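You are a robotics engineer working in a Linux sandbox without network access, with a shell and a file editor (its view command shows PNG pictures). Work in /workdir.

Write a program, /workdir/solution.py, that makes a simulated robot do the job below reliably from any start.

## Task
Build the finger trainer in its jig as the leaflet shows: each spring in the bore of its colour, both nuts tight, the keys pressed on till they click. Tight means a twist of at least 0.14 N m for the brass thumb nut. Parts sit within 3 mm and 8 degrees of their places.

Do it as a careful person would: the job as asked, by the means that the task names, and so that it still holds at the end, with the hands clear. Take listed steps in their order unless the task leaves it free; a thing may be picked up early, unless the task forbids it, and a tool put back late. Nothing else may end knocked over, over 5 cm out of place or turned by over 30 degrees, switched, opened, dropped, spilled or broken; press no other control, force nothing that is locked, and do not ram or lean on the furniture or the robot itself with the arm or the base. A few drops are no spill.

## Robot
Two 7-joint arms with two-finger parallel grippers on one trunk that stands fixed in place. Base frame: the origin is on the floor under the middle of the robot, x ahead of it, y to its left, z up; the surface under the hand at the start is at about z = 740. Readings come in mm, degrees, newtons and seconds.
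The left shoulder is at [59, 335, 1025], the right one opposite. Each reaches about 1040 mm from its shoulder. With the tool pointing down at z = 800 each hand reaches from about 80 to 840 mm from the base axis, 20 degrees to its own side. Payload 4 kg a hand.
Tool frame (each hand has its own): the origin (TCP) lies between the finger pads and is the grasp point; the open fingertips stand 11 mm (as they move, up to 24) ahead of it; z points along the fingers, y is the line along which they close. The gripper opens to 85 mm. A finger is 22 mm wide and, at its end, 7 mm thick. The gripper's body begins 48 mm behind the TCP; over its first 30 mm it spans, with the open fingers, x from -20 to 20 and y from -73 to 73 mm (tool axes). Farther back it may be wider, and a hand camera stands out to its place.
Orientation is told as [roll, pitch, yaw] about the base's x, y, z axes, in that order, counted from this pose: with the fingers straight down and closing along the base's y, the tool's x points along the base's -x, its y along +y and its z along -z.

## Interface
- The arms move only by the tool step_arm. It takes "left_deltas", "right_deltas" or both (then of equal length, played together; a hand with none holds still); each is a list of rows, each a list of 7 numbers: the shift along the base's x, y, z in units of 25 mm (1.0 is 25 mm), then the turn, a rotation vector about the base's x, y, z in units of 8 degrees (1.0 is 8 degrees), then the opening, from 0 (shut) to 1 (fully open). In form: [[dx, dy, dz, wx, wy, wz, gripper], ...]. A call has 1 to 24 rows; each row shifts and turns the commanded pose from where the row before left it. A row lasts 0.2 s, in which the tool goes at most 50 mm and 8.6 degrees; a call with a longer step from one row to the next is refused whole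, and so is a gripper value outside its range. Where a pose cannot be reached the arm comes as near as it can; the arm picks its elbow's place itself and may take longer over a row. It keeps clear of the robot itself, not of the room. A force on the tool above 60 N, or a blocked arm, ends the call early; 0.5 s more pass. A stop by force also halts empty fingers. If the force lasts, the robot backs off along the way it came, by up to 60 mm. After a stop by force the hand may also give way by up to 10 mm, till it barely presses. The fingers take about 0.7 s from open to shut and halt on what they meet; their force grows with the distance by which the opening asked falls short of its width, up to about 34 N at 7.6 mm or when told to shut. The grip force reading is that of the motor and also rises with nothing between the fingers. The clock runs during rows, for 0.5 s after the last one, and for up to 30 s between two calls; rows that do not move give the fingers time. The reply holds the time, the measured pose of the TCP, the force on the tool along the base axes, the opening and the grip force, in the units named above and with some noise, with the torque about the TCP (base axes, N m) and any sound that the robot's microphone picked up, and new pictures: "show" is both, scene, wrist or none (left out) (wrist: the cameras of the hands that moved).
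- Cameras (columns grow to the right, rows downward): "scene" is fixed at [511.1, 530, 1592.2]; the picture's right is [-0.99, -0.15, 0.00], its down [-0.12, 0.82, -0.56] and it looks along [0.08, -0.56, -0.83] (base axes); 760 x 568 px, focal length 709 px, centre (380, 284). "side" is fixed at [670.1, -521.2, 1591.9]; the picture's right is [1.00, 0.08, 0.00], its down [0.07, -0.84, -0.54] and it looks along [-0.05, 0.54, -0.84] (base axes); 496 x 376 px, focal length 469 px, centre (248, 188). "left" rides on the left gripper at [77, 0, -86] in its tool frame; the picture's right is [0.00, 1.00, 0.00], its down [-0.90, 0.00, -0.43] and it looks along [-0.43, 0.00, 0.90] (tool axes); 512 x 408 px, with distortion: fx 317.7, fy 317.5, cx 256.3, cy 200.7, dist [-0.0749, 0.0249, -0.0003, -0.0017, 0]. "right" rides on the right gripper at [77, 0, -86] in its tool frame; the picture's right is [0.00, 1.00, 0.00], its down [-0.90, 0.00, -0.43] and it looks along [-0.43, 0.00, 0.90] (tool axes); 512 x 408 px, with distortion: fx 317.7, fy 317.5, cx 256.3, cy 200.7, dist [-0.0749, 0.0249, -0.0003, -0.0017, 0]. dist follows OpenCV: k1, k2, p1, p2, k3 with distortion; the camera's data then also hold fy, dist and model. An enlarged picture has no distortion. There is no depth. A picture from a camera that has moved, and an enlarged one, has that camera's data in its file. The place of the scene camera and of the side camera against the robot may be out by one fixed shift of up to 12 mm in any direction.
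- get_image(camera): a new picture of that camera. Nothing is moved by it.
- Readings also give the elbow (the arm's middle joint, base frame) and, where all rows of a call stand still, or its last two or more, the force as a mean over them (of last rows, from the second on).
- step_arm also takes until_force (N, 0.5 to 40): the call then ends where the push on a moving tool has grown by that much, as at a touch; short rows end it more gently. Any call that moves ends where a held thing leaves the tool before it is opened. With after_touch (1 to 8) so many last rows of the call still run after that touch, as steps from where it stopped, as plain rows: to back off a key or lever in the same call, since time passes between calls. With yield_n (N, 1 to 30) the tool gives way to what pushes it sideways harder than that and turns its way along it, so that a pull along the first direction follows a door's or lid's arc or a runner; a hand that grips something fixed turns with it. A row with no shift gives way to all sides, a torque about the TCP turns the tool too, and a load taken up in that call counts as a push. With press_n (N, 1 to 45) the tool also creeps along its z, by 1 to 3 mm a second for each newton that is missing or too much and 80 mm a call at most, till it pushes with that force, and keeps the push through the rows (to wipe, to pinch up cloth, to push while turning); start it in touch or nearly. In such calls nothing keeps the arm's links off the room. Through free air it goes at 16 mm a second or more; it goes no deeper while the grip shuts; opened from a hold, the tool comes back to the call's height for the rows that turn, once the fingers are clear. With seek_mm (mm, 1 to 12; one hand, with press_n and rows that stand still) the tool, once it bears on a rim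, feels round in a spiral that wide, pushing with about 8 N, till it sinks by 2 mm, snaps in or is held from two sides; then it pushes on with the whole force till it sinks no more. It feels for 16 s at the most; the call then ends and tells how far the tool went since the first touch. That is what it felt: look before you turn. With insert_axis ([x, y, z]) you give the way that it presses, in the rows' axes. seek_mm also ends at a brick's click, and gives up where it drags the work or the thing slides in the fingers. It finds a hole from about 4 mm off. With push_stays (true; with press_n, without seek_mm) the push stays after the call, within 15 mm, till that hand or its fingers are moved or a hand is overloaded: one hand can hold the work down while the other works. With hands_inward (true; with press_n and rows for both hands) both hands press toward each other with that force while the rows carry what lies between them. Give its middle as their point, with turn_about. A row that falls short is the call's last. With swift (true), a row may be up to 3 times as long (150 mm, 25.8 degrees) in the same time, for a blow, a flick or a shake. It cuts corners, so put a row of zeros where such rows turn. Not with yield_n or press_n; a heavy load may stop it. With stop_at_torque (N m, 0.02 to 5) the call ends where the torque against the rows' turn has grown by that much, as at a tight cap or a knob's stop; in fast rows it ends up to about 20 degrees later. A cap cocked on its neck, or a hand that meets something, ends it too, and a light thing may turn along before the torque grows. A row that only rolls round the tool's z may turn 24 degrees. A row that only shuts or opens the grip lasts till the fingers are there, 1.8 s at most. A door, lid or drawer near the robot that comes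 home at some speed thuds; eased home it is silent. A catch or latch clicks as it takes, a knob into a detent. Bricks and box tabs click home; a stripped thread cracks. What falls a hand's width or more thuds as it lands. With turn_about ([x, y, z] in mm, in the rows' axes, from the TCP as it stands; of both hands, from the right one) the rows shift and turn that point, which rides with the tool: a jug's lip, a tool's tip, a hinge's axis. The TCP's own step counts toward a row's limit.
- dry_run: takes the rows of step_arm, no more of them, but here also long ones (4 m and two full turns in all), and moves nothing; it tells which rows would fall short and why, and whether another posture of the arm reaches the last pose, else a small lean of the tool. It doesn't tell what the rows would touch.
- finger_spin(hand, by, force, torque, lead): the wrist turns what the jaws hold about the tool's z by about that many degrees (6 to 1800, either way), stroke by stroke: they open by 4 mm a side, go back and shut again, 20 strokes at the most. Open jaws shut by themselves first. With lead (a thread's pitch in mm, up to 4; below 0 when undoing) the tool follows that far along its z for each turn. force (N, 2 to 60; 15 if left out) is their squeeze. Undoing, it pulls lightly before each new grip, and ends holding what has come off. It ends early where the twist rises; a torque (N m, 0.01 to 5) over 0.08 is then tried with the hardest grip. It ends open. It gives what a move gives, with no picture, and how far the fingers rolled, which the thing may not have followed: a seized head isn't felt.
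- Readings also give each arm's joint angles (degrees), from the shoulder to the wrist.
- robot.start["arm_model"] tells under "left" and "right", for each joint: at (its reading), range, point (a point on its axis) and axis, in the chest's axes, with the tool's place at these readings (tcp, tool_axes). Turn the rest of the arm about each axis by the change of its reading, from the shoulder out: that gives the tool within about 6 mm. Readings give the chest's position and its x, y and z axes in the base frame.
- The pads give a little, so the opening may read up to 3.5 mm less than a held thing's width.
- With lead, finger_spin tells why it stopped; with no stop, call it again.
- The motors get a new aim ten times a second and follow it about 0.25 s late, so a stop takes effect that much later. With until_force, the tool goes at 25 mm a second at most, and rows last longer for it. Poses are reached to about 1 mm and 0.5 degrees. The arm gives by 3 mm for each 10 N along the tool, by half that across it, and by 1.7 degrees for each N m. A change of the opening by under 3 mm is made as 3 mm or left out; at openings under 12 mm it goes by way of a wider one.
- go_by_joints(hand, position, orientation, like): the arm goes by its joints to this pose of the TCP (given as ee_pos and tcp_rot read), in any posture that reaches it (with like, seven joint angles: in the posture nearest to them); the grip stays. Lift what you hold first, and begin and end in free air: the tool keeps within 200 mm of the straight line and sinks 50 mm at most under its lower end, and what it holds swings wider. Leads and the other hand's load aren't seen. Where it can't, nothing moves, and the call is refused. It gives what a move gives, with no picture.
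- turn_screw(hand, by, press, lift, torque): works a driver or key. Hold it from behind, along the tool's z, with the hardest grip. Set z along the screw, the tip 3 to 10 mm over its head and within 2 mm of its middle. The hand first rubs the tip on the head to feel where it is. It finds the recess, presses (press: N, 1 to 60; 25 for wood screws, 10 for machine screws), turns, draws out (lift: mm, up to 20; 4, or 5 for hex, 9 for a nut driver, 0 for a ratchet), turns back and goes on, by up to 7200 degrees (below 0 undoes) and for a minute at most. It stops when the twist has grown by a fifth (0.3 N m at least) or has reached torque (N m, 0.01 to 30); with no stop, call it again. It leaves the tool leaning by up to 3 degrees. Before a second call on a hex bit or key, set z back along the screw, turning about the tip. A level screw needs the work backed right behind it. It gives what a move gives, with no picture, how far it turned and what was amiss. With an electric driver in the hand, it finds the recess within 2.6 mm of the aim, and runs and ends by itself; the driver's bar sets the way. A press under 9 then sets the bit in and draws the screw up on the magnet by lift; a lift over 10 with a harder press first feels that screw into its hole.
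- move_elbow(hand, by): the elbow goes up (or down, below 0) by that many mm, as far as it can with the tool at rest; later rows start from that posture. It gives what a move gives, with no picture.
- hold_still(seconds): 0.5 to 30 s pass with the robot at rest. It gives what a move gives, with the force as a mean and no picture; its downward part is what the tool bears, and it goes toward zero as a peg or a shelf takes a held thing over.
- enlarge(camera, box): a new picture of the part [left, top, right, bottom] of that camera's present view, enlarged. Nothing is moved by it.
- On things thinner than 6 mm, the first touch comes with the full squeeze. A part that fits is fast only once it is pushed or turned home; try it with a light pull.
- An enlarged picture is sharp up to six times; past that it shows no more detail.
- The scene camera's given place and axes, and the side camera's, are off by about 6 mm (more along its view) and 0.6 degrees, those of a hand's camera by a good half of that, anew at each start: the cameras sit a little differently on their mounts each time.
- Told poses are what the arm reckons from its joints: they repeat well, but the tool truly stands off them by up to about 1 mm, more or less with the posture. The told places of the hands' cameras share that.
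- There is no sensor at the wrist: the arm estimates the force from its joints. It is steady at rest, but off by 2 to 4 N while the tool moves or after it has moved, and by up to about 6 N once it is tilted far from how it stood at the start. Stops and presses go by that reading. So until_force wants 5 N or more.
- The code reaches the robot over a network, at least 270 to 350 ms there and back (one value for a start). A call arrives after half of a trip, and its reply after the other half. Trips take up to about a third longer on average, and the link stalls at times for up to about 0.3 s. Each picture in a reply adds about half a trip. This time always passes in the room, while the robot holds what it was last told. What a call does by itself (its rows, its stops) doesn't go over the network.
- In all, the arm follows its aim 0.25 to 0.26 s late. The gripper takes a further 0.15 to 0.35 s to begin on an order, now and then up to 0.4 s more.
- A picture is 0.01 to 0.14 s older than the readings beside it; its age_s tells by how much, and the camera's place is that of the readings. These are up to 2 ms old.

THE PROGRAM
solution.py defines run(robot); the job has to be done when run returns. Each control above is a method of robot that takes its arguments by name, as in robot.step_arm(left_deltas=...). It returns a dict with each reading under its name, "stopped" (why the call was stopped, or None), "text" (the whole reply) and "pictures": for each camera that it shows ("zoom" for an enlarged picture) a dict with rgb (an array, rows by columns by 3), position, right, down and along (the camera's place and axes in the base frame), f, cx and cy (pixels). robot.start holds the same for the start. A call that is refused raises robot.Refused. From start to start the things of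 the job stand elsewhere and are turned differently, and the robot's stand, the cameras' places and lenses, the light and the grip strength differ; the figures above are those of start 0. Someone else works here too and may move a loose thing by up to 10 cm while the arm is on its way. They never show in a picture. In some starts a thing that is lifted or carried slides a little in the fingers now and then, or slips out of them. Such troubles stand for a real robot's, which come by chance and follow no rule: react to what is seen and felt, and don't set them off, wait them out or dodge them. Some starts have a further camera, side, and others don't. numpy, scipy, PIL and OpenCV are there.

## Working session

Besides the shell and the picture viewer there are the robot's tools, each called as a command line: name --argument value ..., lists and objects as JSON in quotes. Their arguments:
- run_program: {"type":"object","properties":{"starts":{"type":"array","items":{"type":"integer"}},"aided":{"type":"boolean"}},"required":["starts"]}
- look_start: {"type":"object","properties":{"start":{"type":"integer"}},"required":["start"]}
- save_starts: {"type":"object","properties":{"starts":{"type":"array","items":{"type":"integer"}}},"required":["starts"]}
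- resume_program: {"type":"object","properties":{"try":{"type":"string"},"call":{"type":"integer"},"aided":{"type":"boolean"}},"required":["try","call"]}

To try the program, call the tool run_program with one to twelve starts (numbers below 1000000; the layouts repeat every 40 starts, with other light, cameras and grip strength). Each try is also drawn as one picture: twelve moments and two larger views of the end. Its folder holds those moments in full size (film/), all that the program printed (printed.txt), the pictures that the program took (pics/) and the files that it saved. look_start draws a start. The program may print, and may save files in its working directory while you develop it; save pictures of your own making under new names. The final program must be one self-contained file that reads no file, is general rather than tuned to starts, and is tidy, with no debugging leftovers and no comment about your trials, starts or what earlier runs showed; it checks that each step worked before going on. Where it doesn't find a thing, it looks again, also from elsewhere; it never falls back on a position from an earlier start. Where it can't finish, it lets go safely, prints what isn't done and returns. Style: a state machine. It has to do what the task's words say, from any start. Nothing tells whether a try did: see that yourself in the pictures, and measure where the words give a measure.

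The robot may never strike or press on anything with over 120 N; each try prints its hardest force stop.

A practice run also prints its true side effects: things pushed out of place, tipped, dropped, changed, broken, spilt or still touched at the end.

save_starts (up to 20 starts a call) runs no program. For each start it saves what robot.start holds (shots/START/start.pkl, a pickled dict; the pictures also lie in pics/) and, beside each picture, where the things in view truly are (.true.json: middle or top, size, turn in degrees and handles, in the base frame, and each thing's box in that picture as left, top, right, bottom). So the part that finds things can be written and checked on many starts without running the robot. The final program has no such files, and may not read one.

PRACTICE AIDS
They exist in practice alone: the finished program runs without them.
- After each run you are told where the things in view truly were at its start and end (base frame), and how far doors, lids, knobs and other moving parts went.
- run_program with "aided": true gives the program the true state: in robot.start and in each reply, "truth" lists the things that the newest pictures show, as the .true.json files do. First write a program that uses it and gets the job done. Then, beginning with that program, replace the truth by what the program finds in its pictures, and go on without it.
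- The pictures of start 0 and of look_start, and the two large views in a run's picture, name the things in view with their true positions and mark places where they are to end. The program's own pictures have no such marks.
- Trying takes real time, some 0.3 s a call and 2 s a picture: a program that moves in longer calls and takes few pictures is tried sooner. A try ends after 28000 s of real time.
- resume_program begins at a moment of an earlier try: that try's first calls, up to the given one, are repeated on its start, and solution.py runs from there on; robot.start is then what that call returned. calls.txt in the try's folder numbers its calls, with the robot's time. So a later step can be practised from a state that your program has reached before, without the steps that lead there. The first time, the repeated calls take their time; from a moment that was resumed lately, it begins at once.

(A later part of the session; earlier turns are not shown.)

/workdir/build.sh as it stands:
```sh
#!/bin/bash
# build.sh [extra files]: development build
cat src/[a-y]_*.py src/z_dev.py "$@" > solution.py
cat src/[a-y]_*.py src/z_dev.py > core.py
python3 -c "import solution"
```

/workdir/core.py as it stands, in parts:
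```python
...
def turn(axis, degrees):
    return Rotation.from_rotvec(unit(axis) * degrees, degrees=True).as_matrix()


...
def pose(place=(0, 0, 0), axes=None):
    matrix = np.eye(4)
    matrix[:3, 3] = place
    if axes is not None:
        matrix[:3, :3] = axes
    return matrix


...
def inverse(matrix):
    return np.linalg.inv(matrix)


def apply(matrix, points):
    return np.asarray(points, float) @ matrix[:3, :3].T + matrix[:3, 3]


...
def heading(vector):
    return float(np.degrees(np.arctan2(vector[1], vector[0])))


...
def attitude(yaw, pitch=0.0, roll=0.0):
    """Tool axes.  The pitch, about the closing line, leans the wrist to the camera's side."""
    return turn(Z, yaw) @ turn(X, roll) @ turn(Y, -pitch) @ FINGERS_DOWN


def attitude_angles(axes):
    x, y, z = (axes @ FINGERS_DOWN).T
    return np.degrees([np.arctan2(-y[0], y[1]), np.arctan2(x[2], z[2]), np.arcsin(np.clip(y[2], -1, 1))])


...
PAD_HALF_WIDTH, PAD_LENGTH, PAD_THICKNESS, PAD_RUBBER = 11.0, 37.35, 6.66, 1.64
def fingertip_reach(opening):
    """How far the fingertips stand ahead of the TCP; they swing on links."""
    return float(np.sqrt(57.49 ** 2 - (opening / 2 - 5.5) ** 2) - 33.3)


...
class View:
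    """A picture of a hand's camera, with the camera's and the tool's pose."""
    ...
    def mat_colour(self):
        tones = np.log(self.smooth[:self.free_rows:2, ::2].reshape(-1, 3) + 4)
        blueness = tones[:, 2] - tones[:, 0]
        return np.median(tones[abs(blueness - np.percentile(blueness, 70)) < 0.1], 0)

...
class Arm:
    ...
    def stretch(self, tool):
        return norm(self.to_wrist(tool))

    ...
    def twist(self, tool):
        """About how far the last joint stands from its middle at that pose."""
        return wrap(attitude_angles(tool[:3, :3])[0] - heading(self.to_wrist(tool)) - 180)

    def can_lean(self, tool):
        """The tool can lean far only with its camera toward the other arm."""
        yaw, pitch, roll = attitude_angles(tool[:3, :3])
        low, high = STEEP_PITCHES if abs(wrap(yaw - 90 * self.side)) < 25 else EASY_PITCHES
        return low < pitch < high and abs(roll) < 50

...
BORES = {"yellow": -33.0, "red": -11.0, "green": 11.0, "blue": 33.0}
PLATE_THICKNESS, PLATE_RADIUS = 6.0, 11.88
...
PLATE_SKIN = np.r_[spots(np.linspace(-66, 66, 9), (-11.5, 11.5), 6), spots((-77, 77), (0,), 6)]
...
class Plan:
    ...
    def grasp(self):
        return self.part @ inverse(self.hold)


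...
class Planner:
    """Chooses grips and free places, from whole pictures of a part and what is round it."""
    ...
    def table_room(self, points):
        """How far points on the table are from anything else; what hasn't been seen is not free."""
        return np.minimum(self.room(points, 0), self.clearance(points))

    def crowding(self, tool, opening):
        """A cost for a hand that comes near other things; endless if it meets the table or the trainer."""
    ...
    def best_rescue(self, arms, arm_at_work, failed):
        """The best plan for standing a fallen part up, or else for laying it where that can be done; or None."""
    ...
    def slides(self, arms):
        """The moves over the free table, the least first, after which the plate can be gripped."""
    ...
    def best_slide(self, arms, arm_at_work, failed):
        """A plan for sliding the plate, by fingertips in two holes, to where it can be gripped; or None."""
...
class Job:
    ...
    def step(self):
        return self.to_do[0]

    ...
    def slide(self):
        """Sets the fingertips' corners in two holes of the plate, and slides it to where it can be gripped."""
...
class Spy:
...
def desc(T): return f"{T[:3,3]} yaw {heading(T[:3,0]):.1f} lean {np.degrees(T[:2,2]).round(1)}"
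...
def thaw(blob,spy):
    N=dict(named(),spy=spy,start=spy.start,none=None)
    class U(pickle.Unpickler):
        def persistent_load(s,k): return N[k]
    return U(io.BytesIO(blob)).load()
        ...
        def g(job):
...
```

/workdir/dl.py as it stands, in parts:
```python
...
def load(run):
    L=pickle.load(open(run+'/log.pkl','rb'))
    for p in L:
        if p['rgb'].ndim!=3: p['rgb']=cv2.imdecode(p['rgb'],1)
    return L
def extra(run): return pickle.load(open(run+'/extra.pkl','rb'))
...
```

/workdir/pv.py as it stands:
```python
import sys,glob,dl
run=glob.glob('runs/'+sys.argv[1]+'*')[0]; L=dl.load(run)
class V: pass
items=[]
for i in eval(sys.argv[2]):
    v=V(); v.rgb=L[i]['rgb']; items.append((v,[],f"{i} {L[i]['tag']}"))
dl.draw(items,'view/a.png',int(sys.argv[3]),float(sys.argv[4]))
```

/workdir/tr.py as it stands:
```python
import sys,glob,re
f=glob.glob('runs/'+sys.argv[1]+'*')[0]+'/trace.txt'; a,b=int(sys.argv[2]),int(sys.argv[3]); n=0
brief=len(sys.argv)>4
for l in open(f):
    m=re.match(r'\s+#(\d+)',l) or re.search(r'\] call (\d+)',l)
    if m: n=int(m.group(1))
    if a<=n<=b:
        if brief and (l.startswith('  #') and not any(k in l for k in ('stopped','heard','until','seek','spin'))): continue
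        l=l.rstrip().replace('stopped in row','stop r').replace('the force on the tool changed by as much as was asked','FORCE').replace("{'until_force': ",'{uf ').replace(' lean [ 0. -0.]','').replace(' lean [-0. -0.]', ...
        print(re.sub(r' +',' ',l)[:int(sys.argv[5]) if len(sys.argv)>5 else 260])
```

```bash
cd /workdir && sed -n 290,560p src/g_job.py; cat src/z_dev.py
```

```text
        """Follows up the nearest lead, and chooses a grip if it is the part."""
        kind, table = self.wanted, self.table
        lead = table.nearest_lead(kind, self.hunch, unlikely_too=not self.lookouts)
        if lead is None:
            self.visits[State.FIND] -= 1
            return State.SEARCH
        self.hunch = place_of(lead.where)
        self.use_arm_for(self.hunch[1], 20)
        table.leads.remove(lead)
        view = self.look_over(self.hunch)
        seen = table.nearest_lead(kind, self.hunch, unlikely_too=True)
        if seen is None or not near(seen, kind, lead.where, 30):
            if self.search_round == 0 or not lead.likely or kind is JIG:
                table.rule_out(lead)
                return State.FIND
            seen = lead
        self.lead, self.overview = seen, view
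        if kind in table.upset:
            return State.SURVEY
        where = identify(self.arm.look_at(kind.box(seen.where), 10), kind, table.guesses(view, seen), 7)
        if where is None and seen.likely and kind is not JIG:
            return State.SURVEY
        if where is None:
            table.rule_out(seen)
            return State.FIND
        if kind is JIG:
            table.set_jig(where)
            table.note(view, {step.kind for step in self.to_do})
            self.begin_step()
            return State.FIND
        self.planner = Planner(table, [view], self.step, where)
        self.plan = self.planner.best_grip(self.rig.arms, self.arm, self.failed_grasps)
        return State.SURVEY if self.plan is None else State.PICK

    def survey(self):
        """Looks at a lead from three sides, for a part that may lie anyhow, and chooses how to take it."""
        arm, kind, table, lead = self.arm, self.step.kind, self.table, self.lead
        ground = pose([*lead.where[:2, 3], table.height], lead.where[:3, :3])
        on_trainer = box_distance(place_of(ground), table.jig, *TRAINER) < 15
        space = corners(ground, kind.size[0] + 25, 30 + 30 * (kind is FRAME), 95 if on_trainer else 45)
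        views, close_views = [self.overview], [arm.look_at(space)]
        for lean in (turn(X, 20 * arm.side), turn(Y, -22)):
            self.travel(arm.over(place_of(ground), lean @ Z * 270, lean))
            views.append(arm.look())
            close_views.append(arm.look_at(space))
        poses = [where for where in any_pose(close_views, kind, lead.where, table.height)
                 if not table.is_built(kind, where)]
        self.plan = None
        if poses and tilt_of(poses[0]) < 0.5:
            self.planner = Planner(table, views, self.step, poses[0])
            self.plan = self.planner.best_grip(self.rig.arms, arm, self.failed_grasps)
        if poses and self.plan is None:
            views += [self.look_over([x, y * arm.side], 330) for x, y in NEAR_SIDE]
            self.planner = Planner(table, views, self.step, poses[0])
            self.plan = self.planner.best_rescue(self.rig.arms, arm, self.failed_grasps)
            if self.plan is None and kind is PLATE and poses[0][2, 3] < table.height + 15:
                self.plan = self.planner.best_slide(self.rig.arms, arm, self.failed_grasps)
        if self.plan is None:
            table.rule_out(lead)
            return State.FIND
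        return State.PICK if self.plan.slide is None else State.SLIDE

    def pick(self):
        """Looks again from close by, grips the part and lifts it."""
        plan, kind, grip = self.plan, self.step.kind, self.plan.grip
        self.use(plan.arm)
        arm = self.arm
        arm.asked_opening = grip.opening
        self.hover(shifted(plan.grasp, Z * HOVER))
        view = arm.look_at(kind.box(plan.part), 7)
        if plan.rest is None:
            part = identify(view, kind, [plan.part], 4)
        else:
            part, quality = refit([view], kind, plan.part, [1.5, 1.5, 0.3, 0, 0, 2])
            part = part if quality > 0.5 else plan.part
        if part is None:
            return self.grasp_failed()
        plan.part = part
        arm.go(shifted(plan.grasp, Z * (HOVER - 6)), plan.grasp, speed=25, until_force=8)
        if norm(arm.miss(plan.grasp)) < 2.5:
            arm.grip(grip.squeeze)
        if not self.holding:
            arm.grip(grip.opening)
            arm.shift(Z * HOVER)
            return self.grasp_failed()
        hold = inverse(arm.tool) @ part
        plan.hold = shifted(hold, -Y * apply(hold, plan.waist)[1])
        self.table.clear(kind, part)
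        arm.shift(Z * HOVER)
        if not self.holding:
            return State.LOST
        self.target = self.on_frame(self.step.x, 0)
        return State.SET_DOWN if plan.flip is None else State.AIM

    def slide(self):
        """Sets the fingertips' corners in two holes of the plate, and slides it to where it can be gripped."""
        plan = self.plan
        self.use(plan.arm)
        arm = self.arm
        arm.asked_opening = plan.grip.opening
        self.travel(shifted(plan.grasp, Z * HOVER))
        arm.go(shifted(plan.grasp, Z * 6))
        arm.go(shifted(plan.grasp, -Z * 8), speed=12, until_force=6)
        arm.go(plan.slide @ arm.aim, speed=25, press_n=6, insert_axis=[0, 0, -1])
        arm.shift(Z * HOVER)
        return self.look_for_it_at(plan.slide @ plan.part)

    def set_down(self):
        """Puts the part on a free place in easy reach, to take it anew."""
        place = self.planner.free_place(self.plan)
        if place is None:
            place = self.plan.part
            self.failed_grasps.append(self.plan.grasp)
        return self.look_for_it_at(place) if self.put_at(place) else State.LOST

    def aim(self):
        """Carries the part to beside its seat, and measures both from there."""
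        standoff = self.standoff(State.AIM)
        self.carry_toward(standoff)
        if self.holding:
            self.arm.travel(standoff, standoff[2, 3], show="wrist")
        if not self.holding:
            return State.LOST
        target = self.find_base() if self.measure_hold() else None
        if target is None:
            return self.try_anew()
        self.target = target
        return State.INSERT

    def insert(self):
        """Lowers the part onto its seat, feeling for the way in if it catches."""
        arm, kind, seat = self.arm, self.step.kind, self.step.seat
        self.rig.clicked = False
        arm.go(self.tool_at(seat.entry + (25 if kind.long else 15)))
        if self.holding:
            arm.settle(self.tool_at(seat.entry + 3))
        if not self.holding:
            return State.LOST
        slack = min(2.5, 0.7 * (seat.entry - seat.height))
        if kind is NUT:
            arm.shift(-Z * (self.held_height() - seat.height + 2), speed=12)
        else:
            arm.shift(-Z * (self.held_height() - seat.height + 2), speed=15, until_force=7)
        if self.holding and self.held_height() > seat.height + slack:
            if kind is PLATE or self.held_height() > seat.entry - 2.5:
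                arm.play([STILL] * 2, press_n=6, seek_mm=3, insert_axis=[0, 0, -1])
            if self.holding and seat.height + slack < self.held_height() < seat.entry - 2.5:
                arm.shift(-Z * (self.held_height() - seat.height + 2), speed=15, until_force=10)
            if self.holding and norm(arm.miss(self.tool_at(0))[:2]) > 1.5:
                arm.go(self.tool_at(self.held_height()), speed=10)
        if not self.holding:
            return State.RELEASE
        if self.held_height() > max(seat.height + slack, (seat.entry + seat.height) / 2):
            arm.shift(Z * (seat.entry + 12 - self.held_height()), speed=30)
            return self.try_anew()
        return State.PRESS if kind is KEY else State.RELEASE

    def press(self):
        """Presses the key on while it is still in the fingers."""
        self.press_home(PINCHED_PRESS)
        return State.RELEASE

    def release(self):
        """Opens the fingers and draws back to where the seat shows."""
        arm, standoff = self.arm, self.standoffs()[0]
        arm.grip(self.step.grip.width + 10)
        clear = arm.drawn_in(shifted(arm.aim, Z * min(standoff[2, 3] - arm.aim[2, 3], 45)), FULL_REACH)
        arm.go(clear, standoff, speed=90, rest=1)
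        return State.CHECK

    def check(self):
        """Sees whether the part is on its seat."""
        step, seat = self.step, self.step.seat
        heights = (seat.height, KEY_HEIGHT) if step.kind is KEY else (seat.height,)
        view = self.arm.look_at(step.kind.box(self.target @ pose(Z * seat.height)), 7)
        for height in heights[::-1]:
            guess = self.target @ pose(Z * height)
            where, quality = locate(view, seat.fitted, guess, 2, 1.0 * step.kind.long)
            if quality > 0.68 and marks_shown(view, step.kind, where) > 0.3:
                if step.kind is FRAME:
                    self.table.work = where
                return State.MEASURE if step.kind is KEY else State.NEXT_STEP
        if self.visits[State.CHECK] % 3 == 0 or (step.kind is not PLATE and self.find_base() is not None):
            return State.LOST
        self.arm.go(shifted(self.standoff(State.CHECK), Z * 20), rest=1)
        return State.CHECK

    def lost(self):
        """The part has left the fingers: looks first at the place under the hand."""
        self.hunch = apply(self.arm.tool, Z * fingertip_reach(0)) * [1, 1, 0] + Z * self.table.height
        self.arm.grip(self.plan.grip.width + 10)
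        self.table.doubt(self.step.kind)
        self.begin_search(0)
        self.look_over(self.hunch)
        return State.FIND

    def tighten(self):
        """Spins the nut down with the wrist till the twist is reached."""
        nut = self.find_from_above(self.on_frame(self.step.x, (NUT_HEIGHT + NUT_SEAT.height) / 2))
        if nut is None:
            return State.TIGHTEN
        arm = self.arm
        stopped = self.come_down_on(nut, 14, NUT_GRIP.width + 10)
        for _ in range(5):
            stopped = stopped or arm.spin(1440, THREAD_PITCH, 15, NUT_TORQUE)
        tight = "rose to the torque" in (stopped or "")
        if tight:
            arm.spin(30, THREAD_PITCH, 30, PROOF_TORQUE)
        arm.shift(Z * 30)
        return State.MEASURE if tight else State.TIGHTEN

    def push(self):
        """Presses a key that isn't home from above, with the flat end of the shut fingers."""
        key = self.find_from_above(self.on_frame(self.step.x, KEY_SEAT.height))
        if key is not None:
            self.rig.clicked = False
            self.come_down_on(key, KEY.size[2] + 1, 0, PUSH_PITCH)
            self.press_home(HARDEST_PRESS)
            self.arm.shift(Z * 30)
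        return State.MEASURE

    def measure(self):
        """Sees from the side whether the nut or the key is right down, against the plate."""
        arm, step = self.arm, self.step
        height, slack = (KEY_HEIGHT, 2.5) if step.kind is KEY else (NUT_HEIGHT, 2.2)
        lean = 40 - 5 * self.visits[State.MEASURE]
        way = turn(Y, -lean) @ Z * 260 + Y * 15 * arm.side
        self.travel(arm.over(place_of(self.on_frame(0, POST_TOP)), way, turn(Y, 15 - lean)))
        frame, quality = locate(arm.look_at(corners(self.table.work, *TRAINER, 20), 2), built_outline,
                                self.table.work, 3, 1.5)
        guess = frame @ pose([step.x, 0, height])
        rise = rise_seen(arm.look_at(step.kind.box(guess), 12), step.seat.fitted, guess)
        seen = quality > 0.5 and rise is not None and rise > -4
        if seen and rise < slack:
            return State.NEXT_STEP
        if not seen and self.visits[State.MEASURE] % 2:
            return State.MEASURE
        return State.PUSH if step.kind is KEY else State.TIGHTEN

    def give_up(self):
        """Sets down what is held, and tells what is left."""
        print(f"Stopped: {self.trouble}. Not done:", "; ".join(step.text for step in self.to_do))
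        if self.plan is not None and self.holding:
            self.put_at(self.plan.part)
        return State.FINISH

    def finish(self):
        self.park()
        if not self.to_do:
            print("The finger trainer is built.")
        return State.DONE


def run(robot):
    Job(robot).run()


# ---- development harness
import pickle, time, io, base64, traceback, sys
np.set_printoptions(precision=2, suppress=True, linewidth=200)
KNOWN=('time','_ee_pos','_tcp_rot','_contact_force','_ft_torque','_grip_width','_grip_force','_joint angles','_elbow','chest','allow a turn','mean force','stopped')
LOG=[]
def say(*a): LOG.append(' '.join(map(str,a)))
class Spy:
    def __init__(s,robot):
        s.r=robot; s.start=robot.start; s.Refused=robot.Refused; s.log=[]; s.last=robot.start; s.tag=''; s.n=0; s.truth=robot.start.get('truth'); s.extra={'fits':[],'states':{}}; s.notes=[]
    def __getattr__(s,name):
        f=getattr(s.r,name)
        def call(**kw):
            try: r=f(**kw)
            except Exception as e: say('  REFUSED',name,e); s.n+=1; raise
            s.n+=1
            if r.get('truth'): s.truth=r['truth']
            if 'time' in r and name not in('enlarge','get_image'):
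                s.last=r
                h=kw.get('hand') or ('left' if 'left_deltas' in kw else 'right')
                extra=[l for l in r['text'].split('\n') if not any(k in l.split(':')[0] for k in KNOWN)]
                o={k:v for k,v in kw.items() if 'deltas' not in k and k not in('hand','insert_axis','show')}
                rows=kw.get(h+'_deltas'); d=''
                if rows: d=f"{len(rows)}x {(np.sum(rows,0)[:3]*25).round(1)}"
                say(f"  #{s.n} {r['time']:.1f} {h[0]} {name if name!='step_arm' else ''} {d} {o or ''} -> {r[h+'_ee_pos']} {r[h+'_tcp_rot']} F{r[h+'_contact_force']} w{r[h+'_grip_width']}",(r['stopped'] or '').split('; the commanded')[0],' | '.join(extra))
            for c,p in (r.get('pictures') or {}).items():
                if name=='step_arm': continue
                p['index']=len(s.log); q=dict(p); q['cam']=kw.get('camera',c); q['tag']=s.tag; q['call']=s.n; q['truth']=r.get('truth')
                q['rgb']=cv2.imencode('.jpg',p['rgb'],[cv2.IMWRITE_JPEG_QUALITY,97,cv2.IMWRITE_JPEG_SAMPLING_FACTOR,cv2.IMWRITE_JPEG_SAMPLING_FACTOR_444])[1]
                s.log.append(q)
            return r
        return call
    def save(s):
        pickle.dump(s.log,open('log.pkl','wb')); pickle.dump(s.extra,open('extra.pkl','wb')); open('trace.txt','w').write('\n'.join(LOG)+'\n')
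def desc(T): return f"{T[:3,3]} yaw {heading(T[:3,0]):.1f} lean {np.degrees(T[:2,2]).round(1)}"
def six(T): return np.r_[T[:3,3],turn_vector(T[:3,:3])]
def named():
    G=globals(); N={k:v for k,v in G.items() if isinstance(v,(Kind,Grip,Seat,Pinch))}
    N.update({'spring'+k:v for k,v in SPRINGS.items()}); N.update({f'step{i}':v for i,v in enumerate(STEPS)}); N.update({'state'+v.name:v for v in State})
    N.update({'class'+k:v for k,v in G.items() if isinstance(v,type) and v.__module__==Job.__module__})
    return N
def freeze(job,state):
    N={id(v):k for k,v in named().items()}; b=io.BytesIO()
    class P(pickle.Pickler):
        def persistent_id(s,o):
            if isinstance(o,Spy): return 'spy'
            if isinstance(o,dict) and ('text' in o and 'pictures' in o): return 'start'
            if isinstance(o,np.ndarray) and o.size>3000: return 'none'
            return N.get(id(o))
    P(b).dump((job,state)); return b.getvalue()
def thaw(blob,spy):
    N=dict(named(),spy=spy,start=spy.start,none=None)
    class U(pickle.Unpickler):
        def persistent_load(s,k): return N[k]
    return U(io.BytesIO(blob)).load()
def instrument(spy):
    G=globals(); init=View.__init__; fit=fit_outline; view=Arm.view
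    def arm_view(arm,picture):
        v=view(arm,picture); v.index=picture.get('index')
        if v.index is not None: spy.log[v.index].update(mount=arm.mount,told=arm.told_mount,opening=v.opening,mat=arm.mat)
        return v
    Arm.view=arm_view
    def fit2(sightings,guess,*a,**k):
        T,q=fit(sightings,guess,*a,**k); o=sightings[0][1].__name__
        for v,_ in sightings: spy.extra['fits'].append((getattr(v,'index',None),o,T,q))
        say(f"    fit{len(spy.extra['fits'])-1} pic{getattr(sightings[0][0],'index',None)} {o} {desc(T)} q{q:.2f}")
        return T,q
    G['fit_outline']=fit2
    ap=any_pose
    def ap2(views,kind,*a):
        G['fit_outline']=fit; r=ap(views,kind,*a); G['fit_outline']=fit2
        for v in views[1:2]: spy.extra['fits'].append((v.index,'body:'+kind.name,r[0] if r else a[0],float(bool(r))))
        say(f"    fit{len(spy.extra['fits'])-1} pic{views[1].index} any_pose lead",a[0][:3,3],[(apply(T,kind.middle).round(1).tolist(),round(tilt_of(T))) for T in r[:3]]); return r
    G['any_pose']=ap2
    rf=refit
    def rf2(views,kind,*a):
        n=len(spy.extra['fits']); r=rf(views,kind,*a); F=spy.extra['fits']; F[n:]=[(i,'body:'+kind.name,T,q) for i,o,T,q in F[n:]]; return r
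    G['refit']=rf2
    ms=marks_shown
    def ms2(*a):
        r=ms(*a); LOG[-1]+=f" marks {r:.2f}"; return r
    G['marks_shown']=ms2
    hs=hold_seen
    def hs2(view,kind,waist,hold):
        r=hs(view,kind,waist,hold) 
        if r is not None: say('    hold change',(apply(r,waist)-apply(hold,waist)),turn_vector(r[:3,:3]@hold[:3,:3].T))
        return r
    G['hold_seen']=hs2
    def wrapstate(state):
        f=getattr(Job,state.value)
        def g(job):
            if state in(State.NEXT_STEP,State.FIND,State.SEARCH,State.TIGHTEN,State.AIM,State.INSERT,State.LOST,State.PICK,State.CHECK,State.MEASURE,State.PUSH,State.SET_DOWN): spy.extra['states'].setdefault(spy.n,freeze(job,state))
            spy.tag=state.value+' '+(job.wanted.name if job.to_do else '')
            say(f"{state.name} [{job.step.text if job.to_do else ''}] call {spy.n} t={spy.last['time']:.0f}")
            t0=time.process_time(); r=f(job)
            if state in(State.FIND,State.SURVEY) and r in(State.PICK,State.SLIDE): say('    plan',None if job.plan.slide is None else desc(job.plan.slide@job.plan.part),desc(job.plan.part),'tilt %.0f'%tilt_of(job.plan.part),'rest',job.plan.rest,'w',job.plan.grip.width,job.plan.grip.opening,'crowd %.1f'%job.planner.crowding(job.plan.grasp,job.plan.grip.opening),job.plan.arm.name,attitude_angles(job.plan.grasp[:3,:3]),'flip',job.plan.flip,'stretch %.0f'%job.plan.arm.stretch(job.plan.grasp),'cpu %.1f'%(time.process_time()-t0))
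            if state in(State.INSERT,State.PRESS): say('    held at',(inverse(job.target)@job.arm.tool@job.plan.hold)[:3,3])
            usual={'FIND':'PICK SEARCH SURVEY','SURVEY':'PICK','SET_DOWN':'FIND','PICK':'AIM','AIM':'INSERT','INSERT':'RELEASE PRESS','CHECK':'NEXT_STEP MEASURE','MEASURE':'NEXT_STEP','TIGHTEN':'MEASURE'}.get(state.name)
            if usual and r.name not in usual and job.to_do and spy.n>20: spy.notes.append(f"{len(STEPS)-len(job.to_do)}:{state.name}>{r.name}@{spy.n}" if r is not State.SET_DOWN or state is not State.PICK else f"{len(STEPS)-len(job.to_do)}:({tilt_of(job.plan.part):.0f}>{job.plan.rest})")
            if spy.truth and job.to_do and state in(State.PICK,State.AIM,State.INSERT,State.CHECK,State.LOST,State.TIGHTEN,State.MEASURE,State.SURVEY,State.SLIDE):
                say('    TRUTH',[(t['centre'],t['yaw'],t['tilt']) for t in spy.truth if job.step.kind.name in t['name']])
            return r
        setattr(Job,state.value,g)
    for st in State:
        if st is not State.DONE: wrapstate(st)
def run(robot):
    spy=Spy(robot); instrument(spy); t0=time.time()
    try:
        if globals().get('BLOB'):
            job,state=thaw(base64.b64decode(BLOB),spy); spy.n=BLOBN
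        else: job,state=Job(spy),State.PREPARE
        if 'tweak' in globals(): state=tweak(job,state) or state
        job.run(state)
    except BaseException:
        say(traceback.format_exc()); raise
    finally:
        spy.save(); print(' '.join(spy.notes),f"| sim {spy.last['time']:.0f}s real {time.time()-t0:.0f}s calls {spy.n}")
```

```bash
cd /workdir && cat src/[a-y]_*.py > solution.py && python3 -c "import solution; print('ok')" && ls runs | tail -14 && python3 tr.py 043_start99 205 260 b 220 | cut -c1-230 | head -120
```

```text
ok
041_start38
042_start35
043_start147
043_start164
043_start187
043_start204
043_start227
043_start67
043_start72
043_start75
043_start79
043_start90
043_start93
043_start99
 #205 317.4 l 6x [ 0. 0. -17.4] {uf 7} -> [701.3, 38, 838.4] [0, 18, 89.8] F[-0.1, -0.7, 2.6] w8.1
 held at [ 0.7 0.11 35.9 ]
 TRUTH [([701, 33, 807], -67, 0), ([701, 11, 807], -67, 0), ([701, -12, 807], -67, 0), ([701, -33, 807], -67, 0)]
RELEASE [put a plunger on the yellow spring] call 205 t=317
CHECK [put a plunger on the yellow spring] call 207 t=321
 fit56 pic68 plunger [702.94 32.23 786.66] yaw -89.9 q0.94 marks 1.00
 TRUTH [([701, 33, 807], -67, 0), ([701, 11, 807], -67, 0), ([701, -12, 807], -67, 0), ([701, -33, 807], -67, 0)]
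NEXT_STEP [put a plunger on the yellow spring] call 208 t=321
FIND [put on the guide plate] call 208 t=321
 fit57 pic70 plate [ 829.06 -157.51 752.15] yaw 83.6 q1.00
 fit58 pic70 plate [ 829.13 -157.47 751.88] yaw 83.6 q1.00 marks 1.00
 fit59 pic70 plate [ 832.43 -156.23 740.66] yaw 84.1 q0.37
 fit60 pic70 plate [ 832.28 -156.66 740.73] yaw 84.1 q0.37 marks 1.00
 plan None [ 829.13 -157.47 751.88] yaw -96.4 tilt 0 rest None w 24.5 37 crowd 0.0 right [-96.36 -18. 12. ] flip 0 stretch 700 cpu 0.9
PICK [put on the guide plate] call 212 t=328
 fit61 pic71 plate [ 829.16 -158.1 751.69] yaw -96.3 q1.00
 fit62 pic71 plate [ 829.17 -158.11 751.65] yaw -96.3 q1.00 marks 1.00
 #215 335.9 r 8x [ -1.2 -0.7 -31.9] {uf 8} -> [824, -163.5, 773.2] [12.4, 17.5, -92.7] F[1.1, -0.9, -0.5] w37.1
 TRUTH [([829, -158, 786], -96, 6)]
AIM [put on the guide plate] call 217 t=339
CHAOS 9 0 7
 TRUTH [([806, -108, 749], -82, 31)]
LOST [put on the guide plate] call 220 t=344
 TRUTH [([806, -108, 749], -82, 31)]
FIND [put on the guide plate] call 223 t=348
SURVEY [put on the guide plate] call 225 t=350
 fit63 pic76 any_pose lead [ 804.41 -107.31 752.63] [([806.8, -107.9, 748.7], 31), ([805.2, -108.2, 748.2], 0), ([805.2, -108.2, 748.2], 0)]
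 TRUTH [([806, -108, 749], -82, 31)]
FIND [put on the guide plate] call 236 t=363
FIND [put on the guide plate] call 239 t=372
FIND [put on the guide plate] call 241 t=377
SEARCH [put on the guide plate] call 241 t=377
FIND [put on the guide plate] call 243 t=381
SEARCH [put on the guide plate] call 243 t=381
FIND [put on the guide plate] call 245 t=383
SEARCH [put on the guide plate] call 245 t=383
FIND [put on the guide plate] call 248 t=390
FIND [put on the guide plate] call 250 t=392
SEARCH [put on the guide plate] call 250 t=392
FIND [put on the guide plate] call 252 t=395
FIND [put on the guide plate] call 254 t=397
SEARCH [put on the guide plate] call 254 t=397
FIND [put on the guide plate] call 256 t=400
SEARCH [put on the guide plate] call 256 t=400
FIND [put on the guide plate] call 259 t=407
SEARCH [put on the guide plate] call 259 t=407
```

View /workdir/runs/043_start99/film.png

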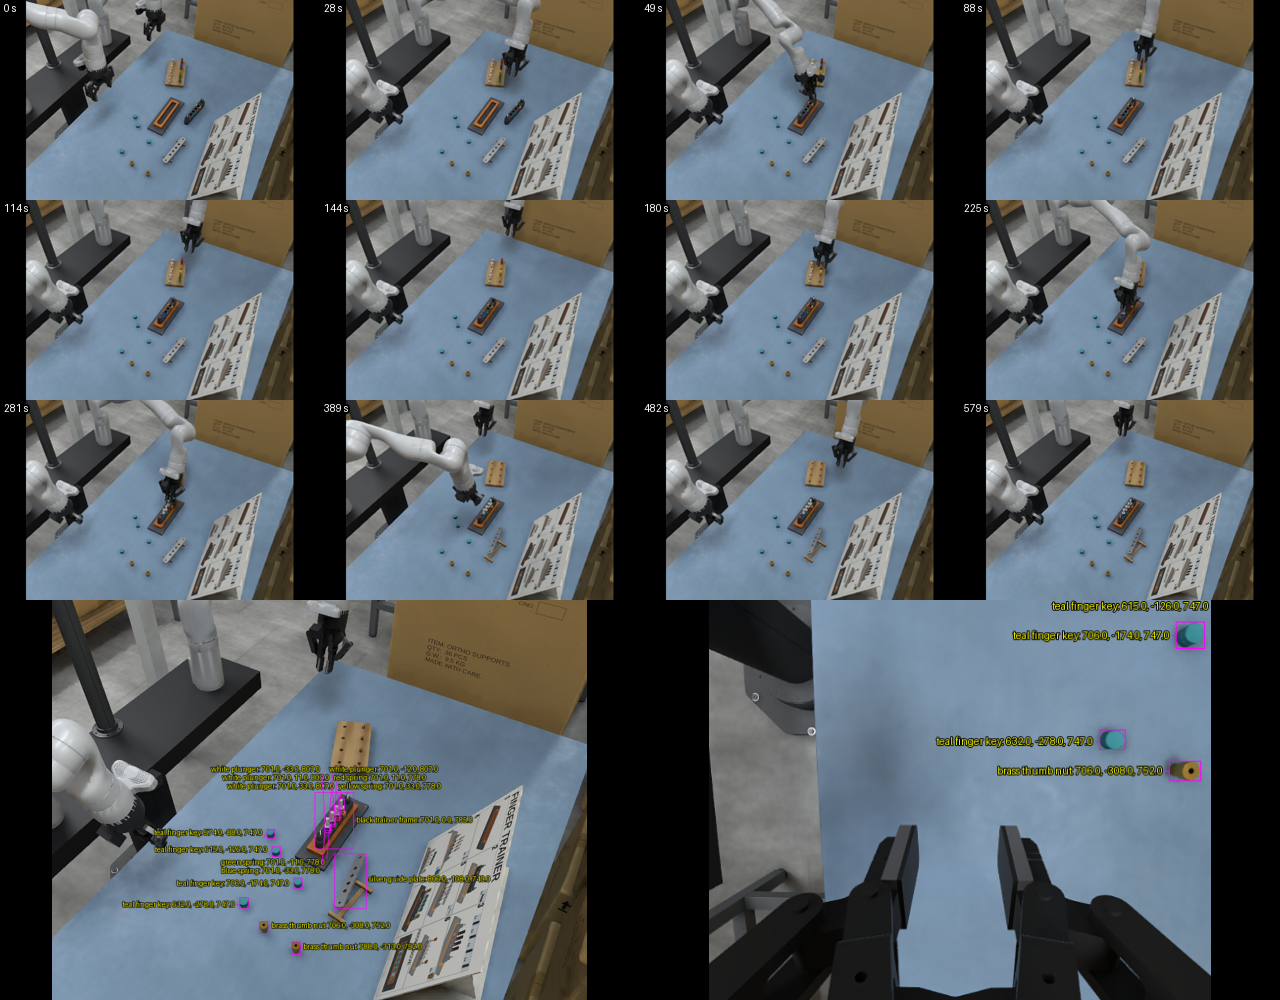

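```bash
cd /workdir && python3 pv.py 043_start99 "[73,74,75,76,77,78]" 3 1.0; cat t36.py | head -60; cat x_chaos.py; cat mkstate.py; cat devlib.py | head -60
```

```text
from core import *
import pickle,collections,sys
class Fake:
    def __init__(s,i): s.start=pickle.load(open(f'shots/{i}/start.pkl','rb'))
Planner.room=lambda s,p,u: np.full(len(p),99.)
N=[]
rig=Rig(Fake(0)); tb=Table(); tb.set_jig(pose([700,0,750],turn(Z,-90)))
for st in STEPS[:9]: tb.built.append((st.kind,tb.work@pose([st.x,0,st.seat.height])))
st=STEPS[9]; kind=st.kind
Y0=(-200,-120,-40,40)
print('yaw\\x',[f'y={y}' for y in Y0])
xs=(600,640,650,755,765,780,800,820,840,860,880)
print('    ',' | '.join(' '.join('%d'%(x//10%10) for x in xs) for y in Y0))
for yaw in (0,30,45,60,70,80,90,100,110,120,135,150):
    out=[]
    for y in Y0:
        s=[]
        for x in xs:
            P=kind.resting(np.array([x,y,740.]),yaw,0); pl=Planner(tb,[],st,P)
            rim_=apply(P,PLATE_SKIN)
            if pl.clearance(rim_).min()<0: s.append('#'); continue
            p=pl.best_grip(rig.arms,rig.right,[])
            if p: s.append('g' if p.flip is not None else 's'); continue
            p=pl.best_rescue(rig.arms,rig.right,[])
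            t0=time.time(); q=None if p else pl.best_slide(rig.arms,rig.right,[]); s.append('r' if p else 'S' if q else '-'); N.append((round(time.time()-t0,1),x,y,yaw,q and heading(q.slide[:3,0]),q and attitude_angles(q.grasp[:3,:3])[1].round()))
        out.append(' '.join(s))
    print('%3d '%yaw,' | '.join(out),flush=True)
print(sorted(N,key=lambda n:-n[0])[:8]); print(N[::9])
def tweak(job,state):
    spy=job.rig.robot; seed=int(abs(spy.start['left_ee_pos'][0]*10+spy.start['right_ee_pos'][1]*10)); rng=np.random.default_rng(seed+SALT)
    play=Arm.play; seen=Counter(); luck=rng.random((20,5,3)); NDROP=globals().get('NDROP',1)
    def play2(arm,steps,loaded=False,**o):
        k=len(STEPS)-len(job.to_do)
        if spy.tag.startswith('aim') and k in CHAOS and seen[k]<NDROP and len(steps)>1 and not globals().get('BLOB'):
            u=luck[k,seen[k]]
            if 'show' not in o and u[2]>.5: return play(arm,steps,loaded,**o)
            seen[k]+=1
            if u[0]<P:
                n=len(steps); cut=int(u[1]*min(n,5)); end=min(cut+4,24,n+3)
                rows=[[*map(float,s/[25,25,25,8,8,8]),(arm.asked_opening if i<min(cut,20) else job.plan.grip.width+14)/85] for i,s in enumerate((list(steps[:cut+2])+[STILL]*4)[:end])]
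                job.rig.call('step_arm',**{f'{arm.name}_deltas':rows}); arm.follow_aim(True); play(arm,[STILL]); say('CHAOS',k,cut,n); spy.notes.append(f'[drop{k}]')
                return 'the held thing left the tool'
        return play(arm,steps,loaded,**o)
    Arm.play=play2
    nx=Job.next_step
    def nx2(job):
        r=nx(job); k=len(STEPS)-len(job.to_do)
        if k>LAST: job.to_do.clear(); return State.FINISH
        return r
    Job.next_step=nx2
import sys,glob,pickle,base64
E=pickle.load(open(glob.glob('runs/'+sys.argv[1]+'*')[0]+'/extra.pkl','rb')); n=int(sys.argv[2])
open('state.py','w').write(f"BLOB={base64.b64encode(E['states'][n])!r}\nBLOBN={n}\n")
import numpy as np, cv2, pickle, os, time
from scipy.spatial.transform import Rotation as Rot
np.set_printoptions(precision=2,suppress=True,linewidth=200)
R0=np.diag([-1.,1,-1])
def tool_R(rpy): return Rot.from_euler('xyz',rpy,degrees=True).as_matrix()@R0
def rot(axis,deg): 
    a=np.array(axis,float); return Rot.from_rotvec(a/np.linalg.norm(a)*deg,degrees=True).as_matrix()
def ori(yaw,pitch=0,roll=0):
    """yaw about base z; pitch>0 tips the fingers away from the camera side (camera looks flatter); roll about tool x"""
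    return rot([0,0,1],yaw)@rot([0,1,0],-pitch)@rot([1,0,0],roll)@R0
KNOWN=('time','_ee_pos','_tcp_rot','_contact_force','_ft_torque','_grip_width','_grip_force','_joint angles','_elbow','chest','allow a turn','mean force')
class B:
    def __init__(s,robot):
        s.r=robot; s.last=robot.start; s.g={h:min(1,robot.start[h+'_grip_width']/85) for h in('left','right')}; s.log=[]
    def pose(s,h): return np.array(s.last[h+'_ee_pos']),tool_R(s.last[h+'_tcp_rot'])
    def note(s,h,tag):
        L=s.last
        extra=[l for l in L['text'].split('\n') if not any(k in l.split(':')[0] for k in KNOWN)]
        print(f"{L['time']:.1f} {h[0]} {tag} -> {L[h+'_ee_pos']} {L[h+'_tcp_rot']} F{L[h+'_contact_force']} T{L[h+'_ft_torque']} w{L[h+'_grip_width']} g{L[h+'_grip_force']}",L['stopped'] or '',' | '.join(extra))
    def rows(s,h,rows,tag='rows',**kw):
        s.last=s.r.step_arm(**{h+'_deltas':[[float(x) for x in r] for r in rows]},**kw); s.note(h,tag)
    def move(s,h,p,R=None,step=30,tail=0,**kw):
        p0,Rc=s.pose(h); d=np.array(p,float)-p0
        if R is None: R=Rc
        w=Rot.from_matrix(R@Rc.T).as_rotvec(degrees=True)
        n=int(max(1,np.ceil(np.linalg.norm(d)/step),np.ceil(np.linalg.norm(w)/7.5)))
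        rows=[list(d/n/25)+list(w/n/8)+[s.g[h]]]*n+[[0]*6+[s.g[h]]]*tail
        for i in range(0,len(rows),24):
            s.rows(h,rows[i:i+24],f'move {np.array(p,float)}',**kw)
    def shift(s,h,d,step=30,tail=0,**kw):
        d=np.array(d,float); n=int(max(1,np.ceil(np.linalg.norm(d)/step)))
        s.rows(h,[list(d/n/25)+[0,0,0,s.g[h]]]*n+[[0]*6+[s.g[h]]]*tail,f'shift {d}',**kw)
    def grip(s,h,mm,n=1):
        s.g[h]=mm/85; s.rows(h,[[0]*6+[s.g[h]]]*n,f'grip {mm}')
    def snap(s,cam,box=None,tag=''):
        r=s.r.get_image(camera=cam) if box is None else s.r.enlarge(camera=cam,box=[int(round(x)) for x in box])
        p=dict(list(r['pictures'].values())[0]); p['cam']=cam; p['tag']=tag
        p['state']={k:v for k,v in s.last.items() if k not in('pictures','text','arm_model','truth')}
        p['truth']=r.get('truth')
        s.log.append(p); return p
    def cam(s,h):
        p,R=s.pose(h); c,sn=0.902,0.4318
        return p+R@np.array([76.5,0,-86.5]),R@np.array([[0,1,0],[-c,0,-sn],[-sn,0,c]]).T
    def zoom(s,h,P,half,tag=''):
        if h in('left','right'): o,C=s.cam(h); f,cx,cy,W,H=317.7,256,201,512,408
        else:
            q=s.r.start['pictures'][h]; o=q['position']; C=np.stack([q['right'],q['down'],q['along']],1); f,cx,cy=q['f'],q['cx'],q['cy']; H,W=q['rgb'].shape[:2]
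        q=C.T@(np.array(P,float)-o); u=cx+f*q[0]/q[2]; v=cy+f*q[1]/q[2]; r=max(W/12,f*half/q[2]); rv=r*H/W
        u=np.clip(u,r,W-r); v=np.clip(v,rv,H-rv)
        return s.snap(h,[max(0,u-r),max(0,v-rv),min(W,u+r),min(H,v+rv)],tag)
    def look(s,h,P,R,dist,up=0):
        """put the camera dist from P with P on its axis (up: degrees above the axis, away from the fingers)"""
        a=np.radians(25.6-up); al=R@np.array([-np.sin(a),0,np.cos(a)])
        s.move(h,np.array(P,float)-dist*al-R@np.array([76.5,0,-86.5]),R,tail=2)
    def save(s): pickle.dump(s.log,open('log.pkl','wb'))
    def truth(s,name): return [t for t in (s.last.get('truth') or s.r.start['truth']) if name in t['name']]
```

View /workdir/view/a.png

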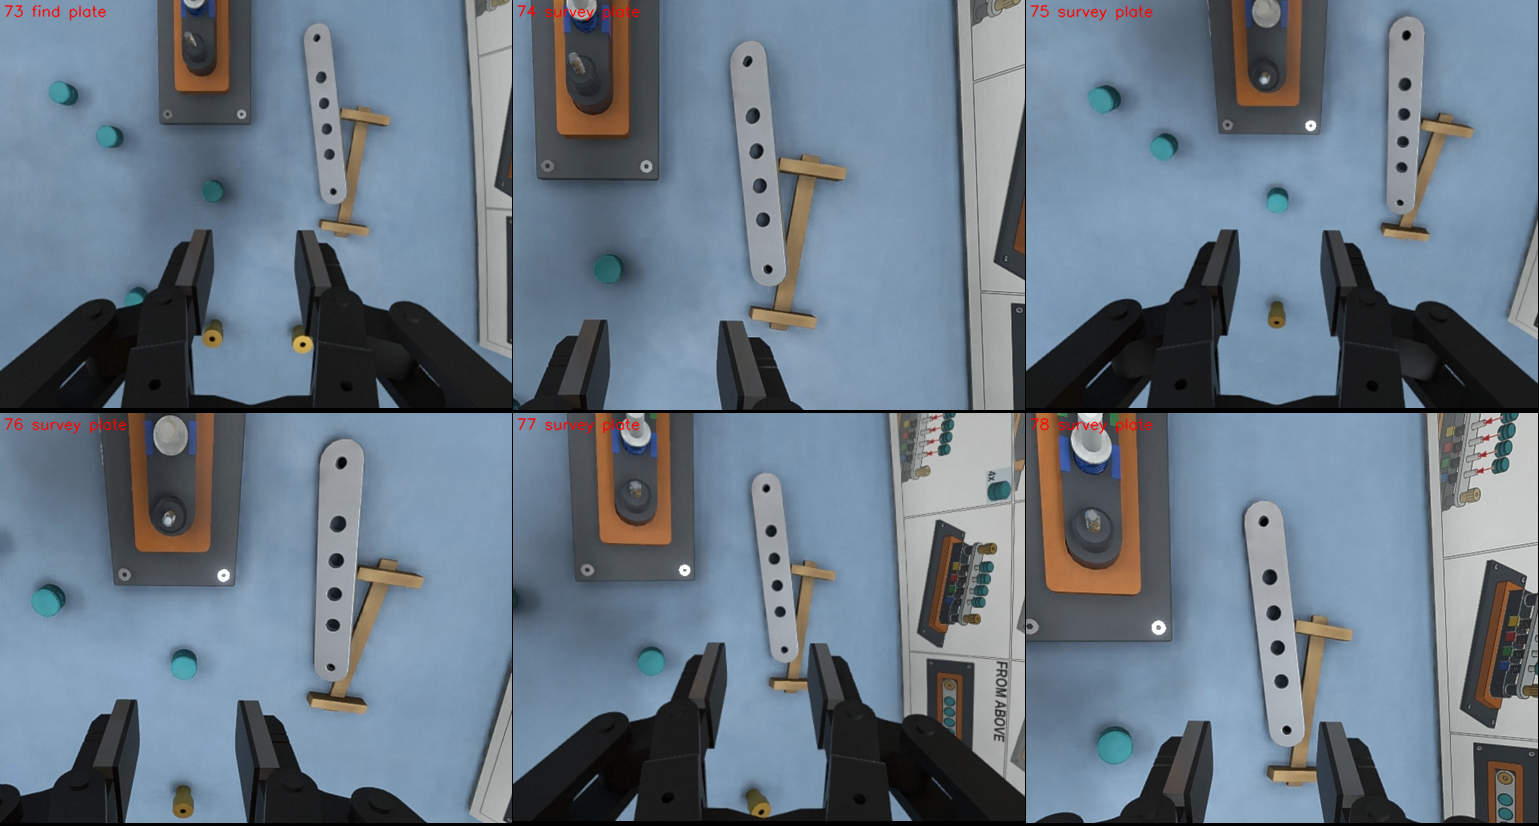

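```bash
cd /workdir && cat dl.py | head -40; cat > t37.py <<'EOF'
from core import *
import pickle,sys
L=pickle.load(open('runs/043_start99/log.pkl','rb')); E=pickle.load(open('runs/043_start99/extra.pkl','rb'))
def V(i):
    q=dict(L[i]); q['rgb']=cv2.imdecode(q['rgb'],1); return View(q,q['mount'],q['opening'],q['mat'],q['told'])
class Fake:
    def __init__(s,i): s.start=pickle.load(open(f'shots/{i}/start.pkl','rb')); s.Refused=Exception
spy=Spy(Fake(19))
print(sorted(E['states']))
job,state=thaw(E['states'][223],spy)
print([(i,L[i]['tag'],L[i]['call']) for i in range(72,84)])
part=E['fits'][63][2]; print(desc(part))
views=[V(i) for i in (73,75,77,79,80)]
for v in views: v.mat=v.mat_colour()
pl=Planner(job.table,views,job.step,part)
arms=job.rig.arms
print('rescue',pl.best_rescue(arms,arms[1],[]))
ms=list(islice(pl.slides(arms),40)); print(len(ms))
for m in ms[:5]: print(desc(m@part))
flat = pose([*part[:2, 3], pl.floor], turn(Z, heading(part[:3, 0])))
print(pl.table_room(apply(flat,PLATE_SKIN)).round(1))
p=pl.best_slide(arms,arms[1],[]); print(p and (desc(p.slide@p.part),p.arm.name,attitude_angles(p.grasp[:3,:3]),p.grasp[:3,3]))
grip, top = replace(job.step.grip, opening=2 * max(BORES.values()) - PAD_THICKNESS), Z * PLATE_THICKNESS
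corner = pose([-PAD_HALF_WIDTH, 0, fingertip_reach(grip.opening)])
for arm,yaw,pitch in product(arms,(90,-90),(-28,-38,-18,-8)):
    hold = corner @ inverse(pose(top, attitude(yaw, pitch))); g=part@inverse(hold)
    print(arm.name,yaw,pitch,attitude_angles(g[:3,:3]),'str %.0f tw %.0f'%(arm.stretch(g),arm.twist(g)),arm.can_lean(g),pl.crowding(g,grip.opening))
EOF
./build.sh && python3 t37.py; cat src/[a-y]_*.py > solution.py
```

```text
import pickle,glob,cv2,numpy as np
def load(run):
    L=pickle.load(open(run+'/log.pkl','rb'))
    for p in L:
        if p['rgb'].ndim!=3: p['rgb']=cv2.imdecode(p['rgb'],1)
    return L
def extra(run): return pickle.load(open(run+'/extra.pkl','rb'))
def draw(items,out,cols=3,scale=1.0):
    """items: (view,[(outline,pose)...],label)"""
    from core import edges_in_view,apply
    ims=[]
    for it in items:
        v=it[0]
        im=cv2.resize(v.rgb[:,:,::-1],None,fx=scale,fy=scale,interpolation=cv2.INTER_CUBIC if scale>=1 else cv2.INTER_AREA)
        for k,(o,T) in enumerate(it[1]):
            e=edges_in_view(v,o,T)
            for u in v.project(apply(T,e[:,0])): cv2.circle(im,tuple(int(round(((a+.5)*scale-.5)*16)) for a in u),14,[(255,0,255),(0,255,0),(0,255,255)][k%3],-1,cv2.LINE_AA,4)
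        c=np.zeros((int(412*scale)+1,int(512*scale)+1,3),np.uint8); im=im[:c.shape[0],:c.shape[1]]; c[:im.shape[0],:im.shape[1]]=im
        if len(it)>2: cv2.putText(c,str(it[2]),(3,16),0,0.5,(0,0,255),1,cv2.LINE_AA)
        ims.append(c)
    while len(ims)%cols: ims.append(np.zeros_like(ims[0]))
    cv2.imwrite(out,np.vstack([np.hstack(ims[i:i+cols]) for i in range(0,len(ims),cols)]))
def mkview(p):
    from core import View,CAMERA_MOUNT
    if p['rgb'].ndim!=3: p=dict(p,rgb=cv2.imdecode(p['rgb'],1))
    return View(p,p['mount'],p['opening'],p['mat'],p.get('told',CAMERA_MOUNT))
def drops(pat='018_*'):
    for run in sorted(glob.glob('runs/'+pat)):
        L=pickle.load(open(run+'/log.pkl','rb'))
        for name,t,idx,jig,work in extra(run).get('drops',[]):
            V=[mkview(L[i]) for i in idx]
            V[0].mat=V[1].mat
            yield f"{run[9:]}/{idx[0]}",name,t,V,jig,work
[12, 14, 17, 20, 25, 28, 36, 37, 39, 42, 44, 46, 49, 51, 54, 59, 63, 68, 69, 72, 77, 81, 86, 87, 90, 95, 99, 107, 108, 111, 116, 120, 125, 126, 129, 134, 138, 144, 145, 148, 153, 157, 165, 166, 169, 174, 178, 186, 187, 190, 195, 199, 207, 208, 212, 217, 220, 223, 236, 239, 241, 243, 245, 248, 250, 252, 254, 256, 259, 262, 264, 266, 279, 282, 284, 286, 288, 297, 300, 303, 305, 307, 310, 312, 325, 327, 340, 353, 355, 358, 367]
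[(72, 'lost plate', 223), (73, 'find plate', 225), (74, 'survey plate', 226), (75, 'survey plate', 228), (76, 'survey plate', 229), (77, 'survey plate', 231), (78, 'survey plate', 232), (79, 'survey plate', 234), (80, 'survey plate', 236), (81, 'find plate', 239), (82, 'find plate', 241), (83, 'search plate', 243)]
[ 808.38 -107.7   746.15] yaw 97.8 lean [-29.4  -4.1]
rescue None
40
[ 798.47 -109.06  746.15] yaw 76.8 lean [-29.    6.7]
[ 808.38 -107.7   746.15] yaw 69.8 lean [-27.9  10.2]
[ 788.57 -110.42  746.15] yaw 76.8 lean [-29.    6.7]
[ 798.47 -109.06  746.15] yaw 69.8 lean [-27.9  10.2]
[ 778.66 -111.78  746.15] yaw 83.8 lean [-29.6   3.1]
[ 2.  20.6  2.6 24.5  4.  26.1  7.6 29.4  1.8 26.2 14.1 52.7 32.7 50.5 52.4 48.3 68.8 46.1  5.9 56. ]
None
left 90 -28 [-172.2   -59.26   -0.09] str 681 tw 53 False 0.050624249909879813
left 90 -38 [-172.2   -69.26   -0.09] str 675 tw 55 False inf
left 90 -18 [-172.2   -49.26   -0.09] str 698 tw 51 False 0.0
left 90 -8 [-172.2   -39.26   -0.09] str 723 tw 48 False 0.0
left -90 -28 [7.8  3.26 0.09] str 847 tw -140 True 0.0
left -90 -38 [ 7.8  -6.74  0.09] str 892 tw -143 True 0.0
left -90 -18 [ 7.8  13.26  0.09] str 804 tw -138 False 0.0
left -90 -8 [ 7.8  23.26  0.09] str 764 tw -135 False 0.0
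right 90 -28 [-172.2   -59.26   -0.09] str 518 tw -14 False 0.050624249909879813
right 90 -38 [-172.2   -69.26   -0.09] str 505 tw -15 False inf
right 90 -18 [-172.2   -49.26   -0.09] str 545 tw -13 False 0.0
right 90 -8 [-172.2   -39.26   -0.09] str 584 tw -12 False 0.0
right -90 -28 [7.8  3.26 0.09] str 753 tw 171 True 0.0
right -90 -38 [ 7.8  -6.74  0.09] str 809 tw 171 True 0.0
right -90 -18 [ 7.8  13.26  0.09] str 697 tw 170 False 0.0
right -90 -8 [ 7.8  23.26  0.09] str 643 tw 169 False 0.0
```

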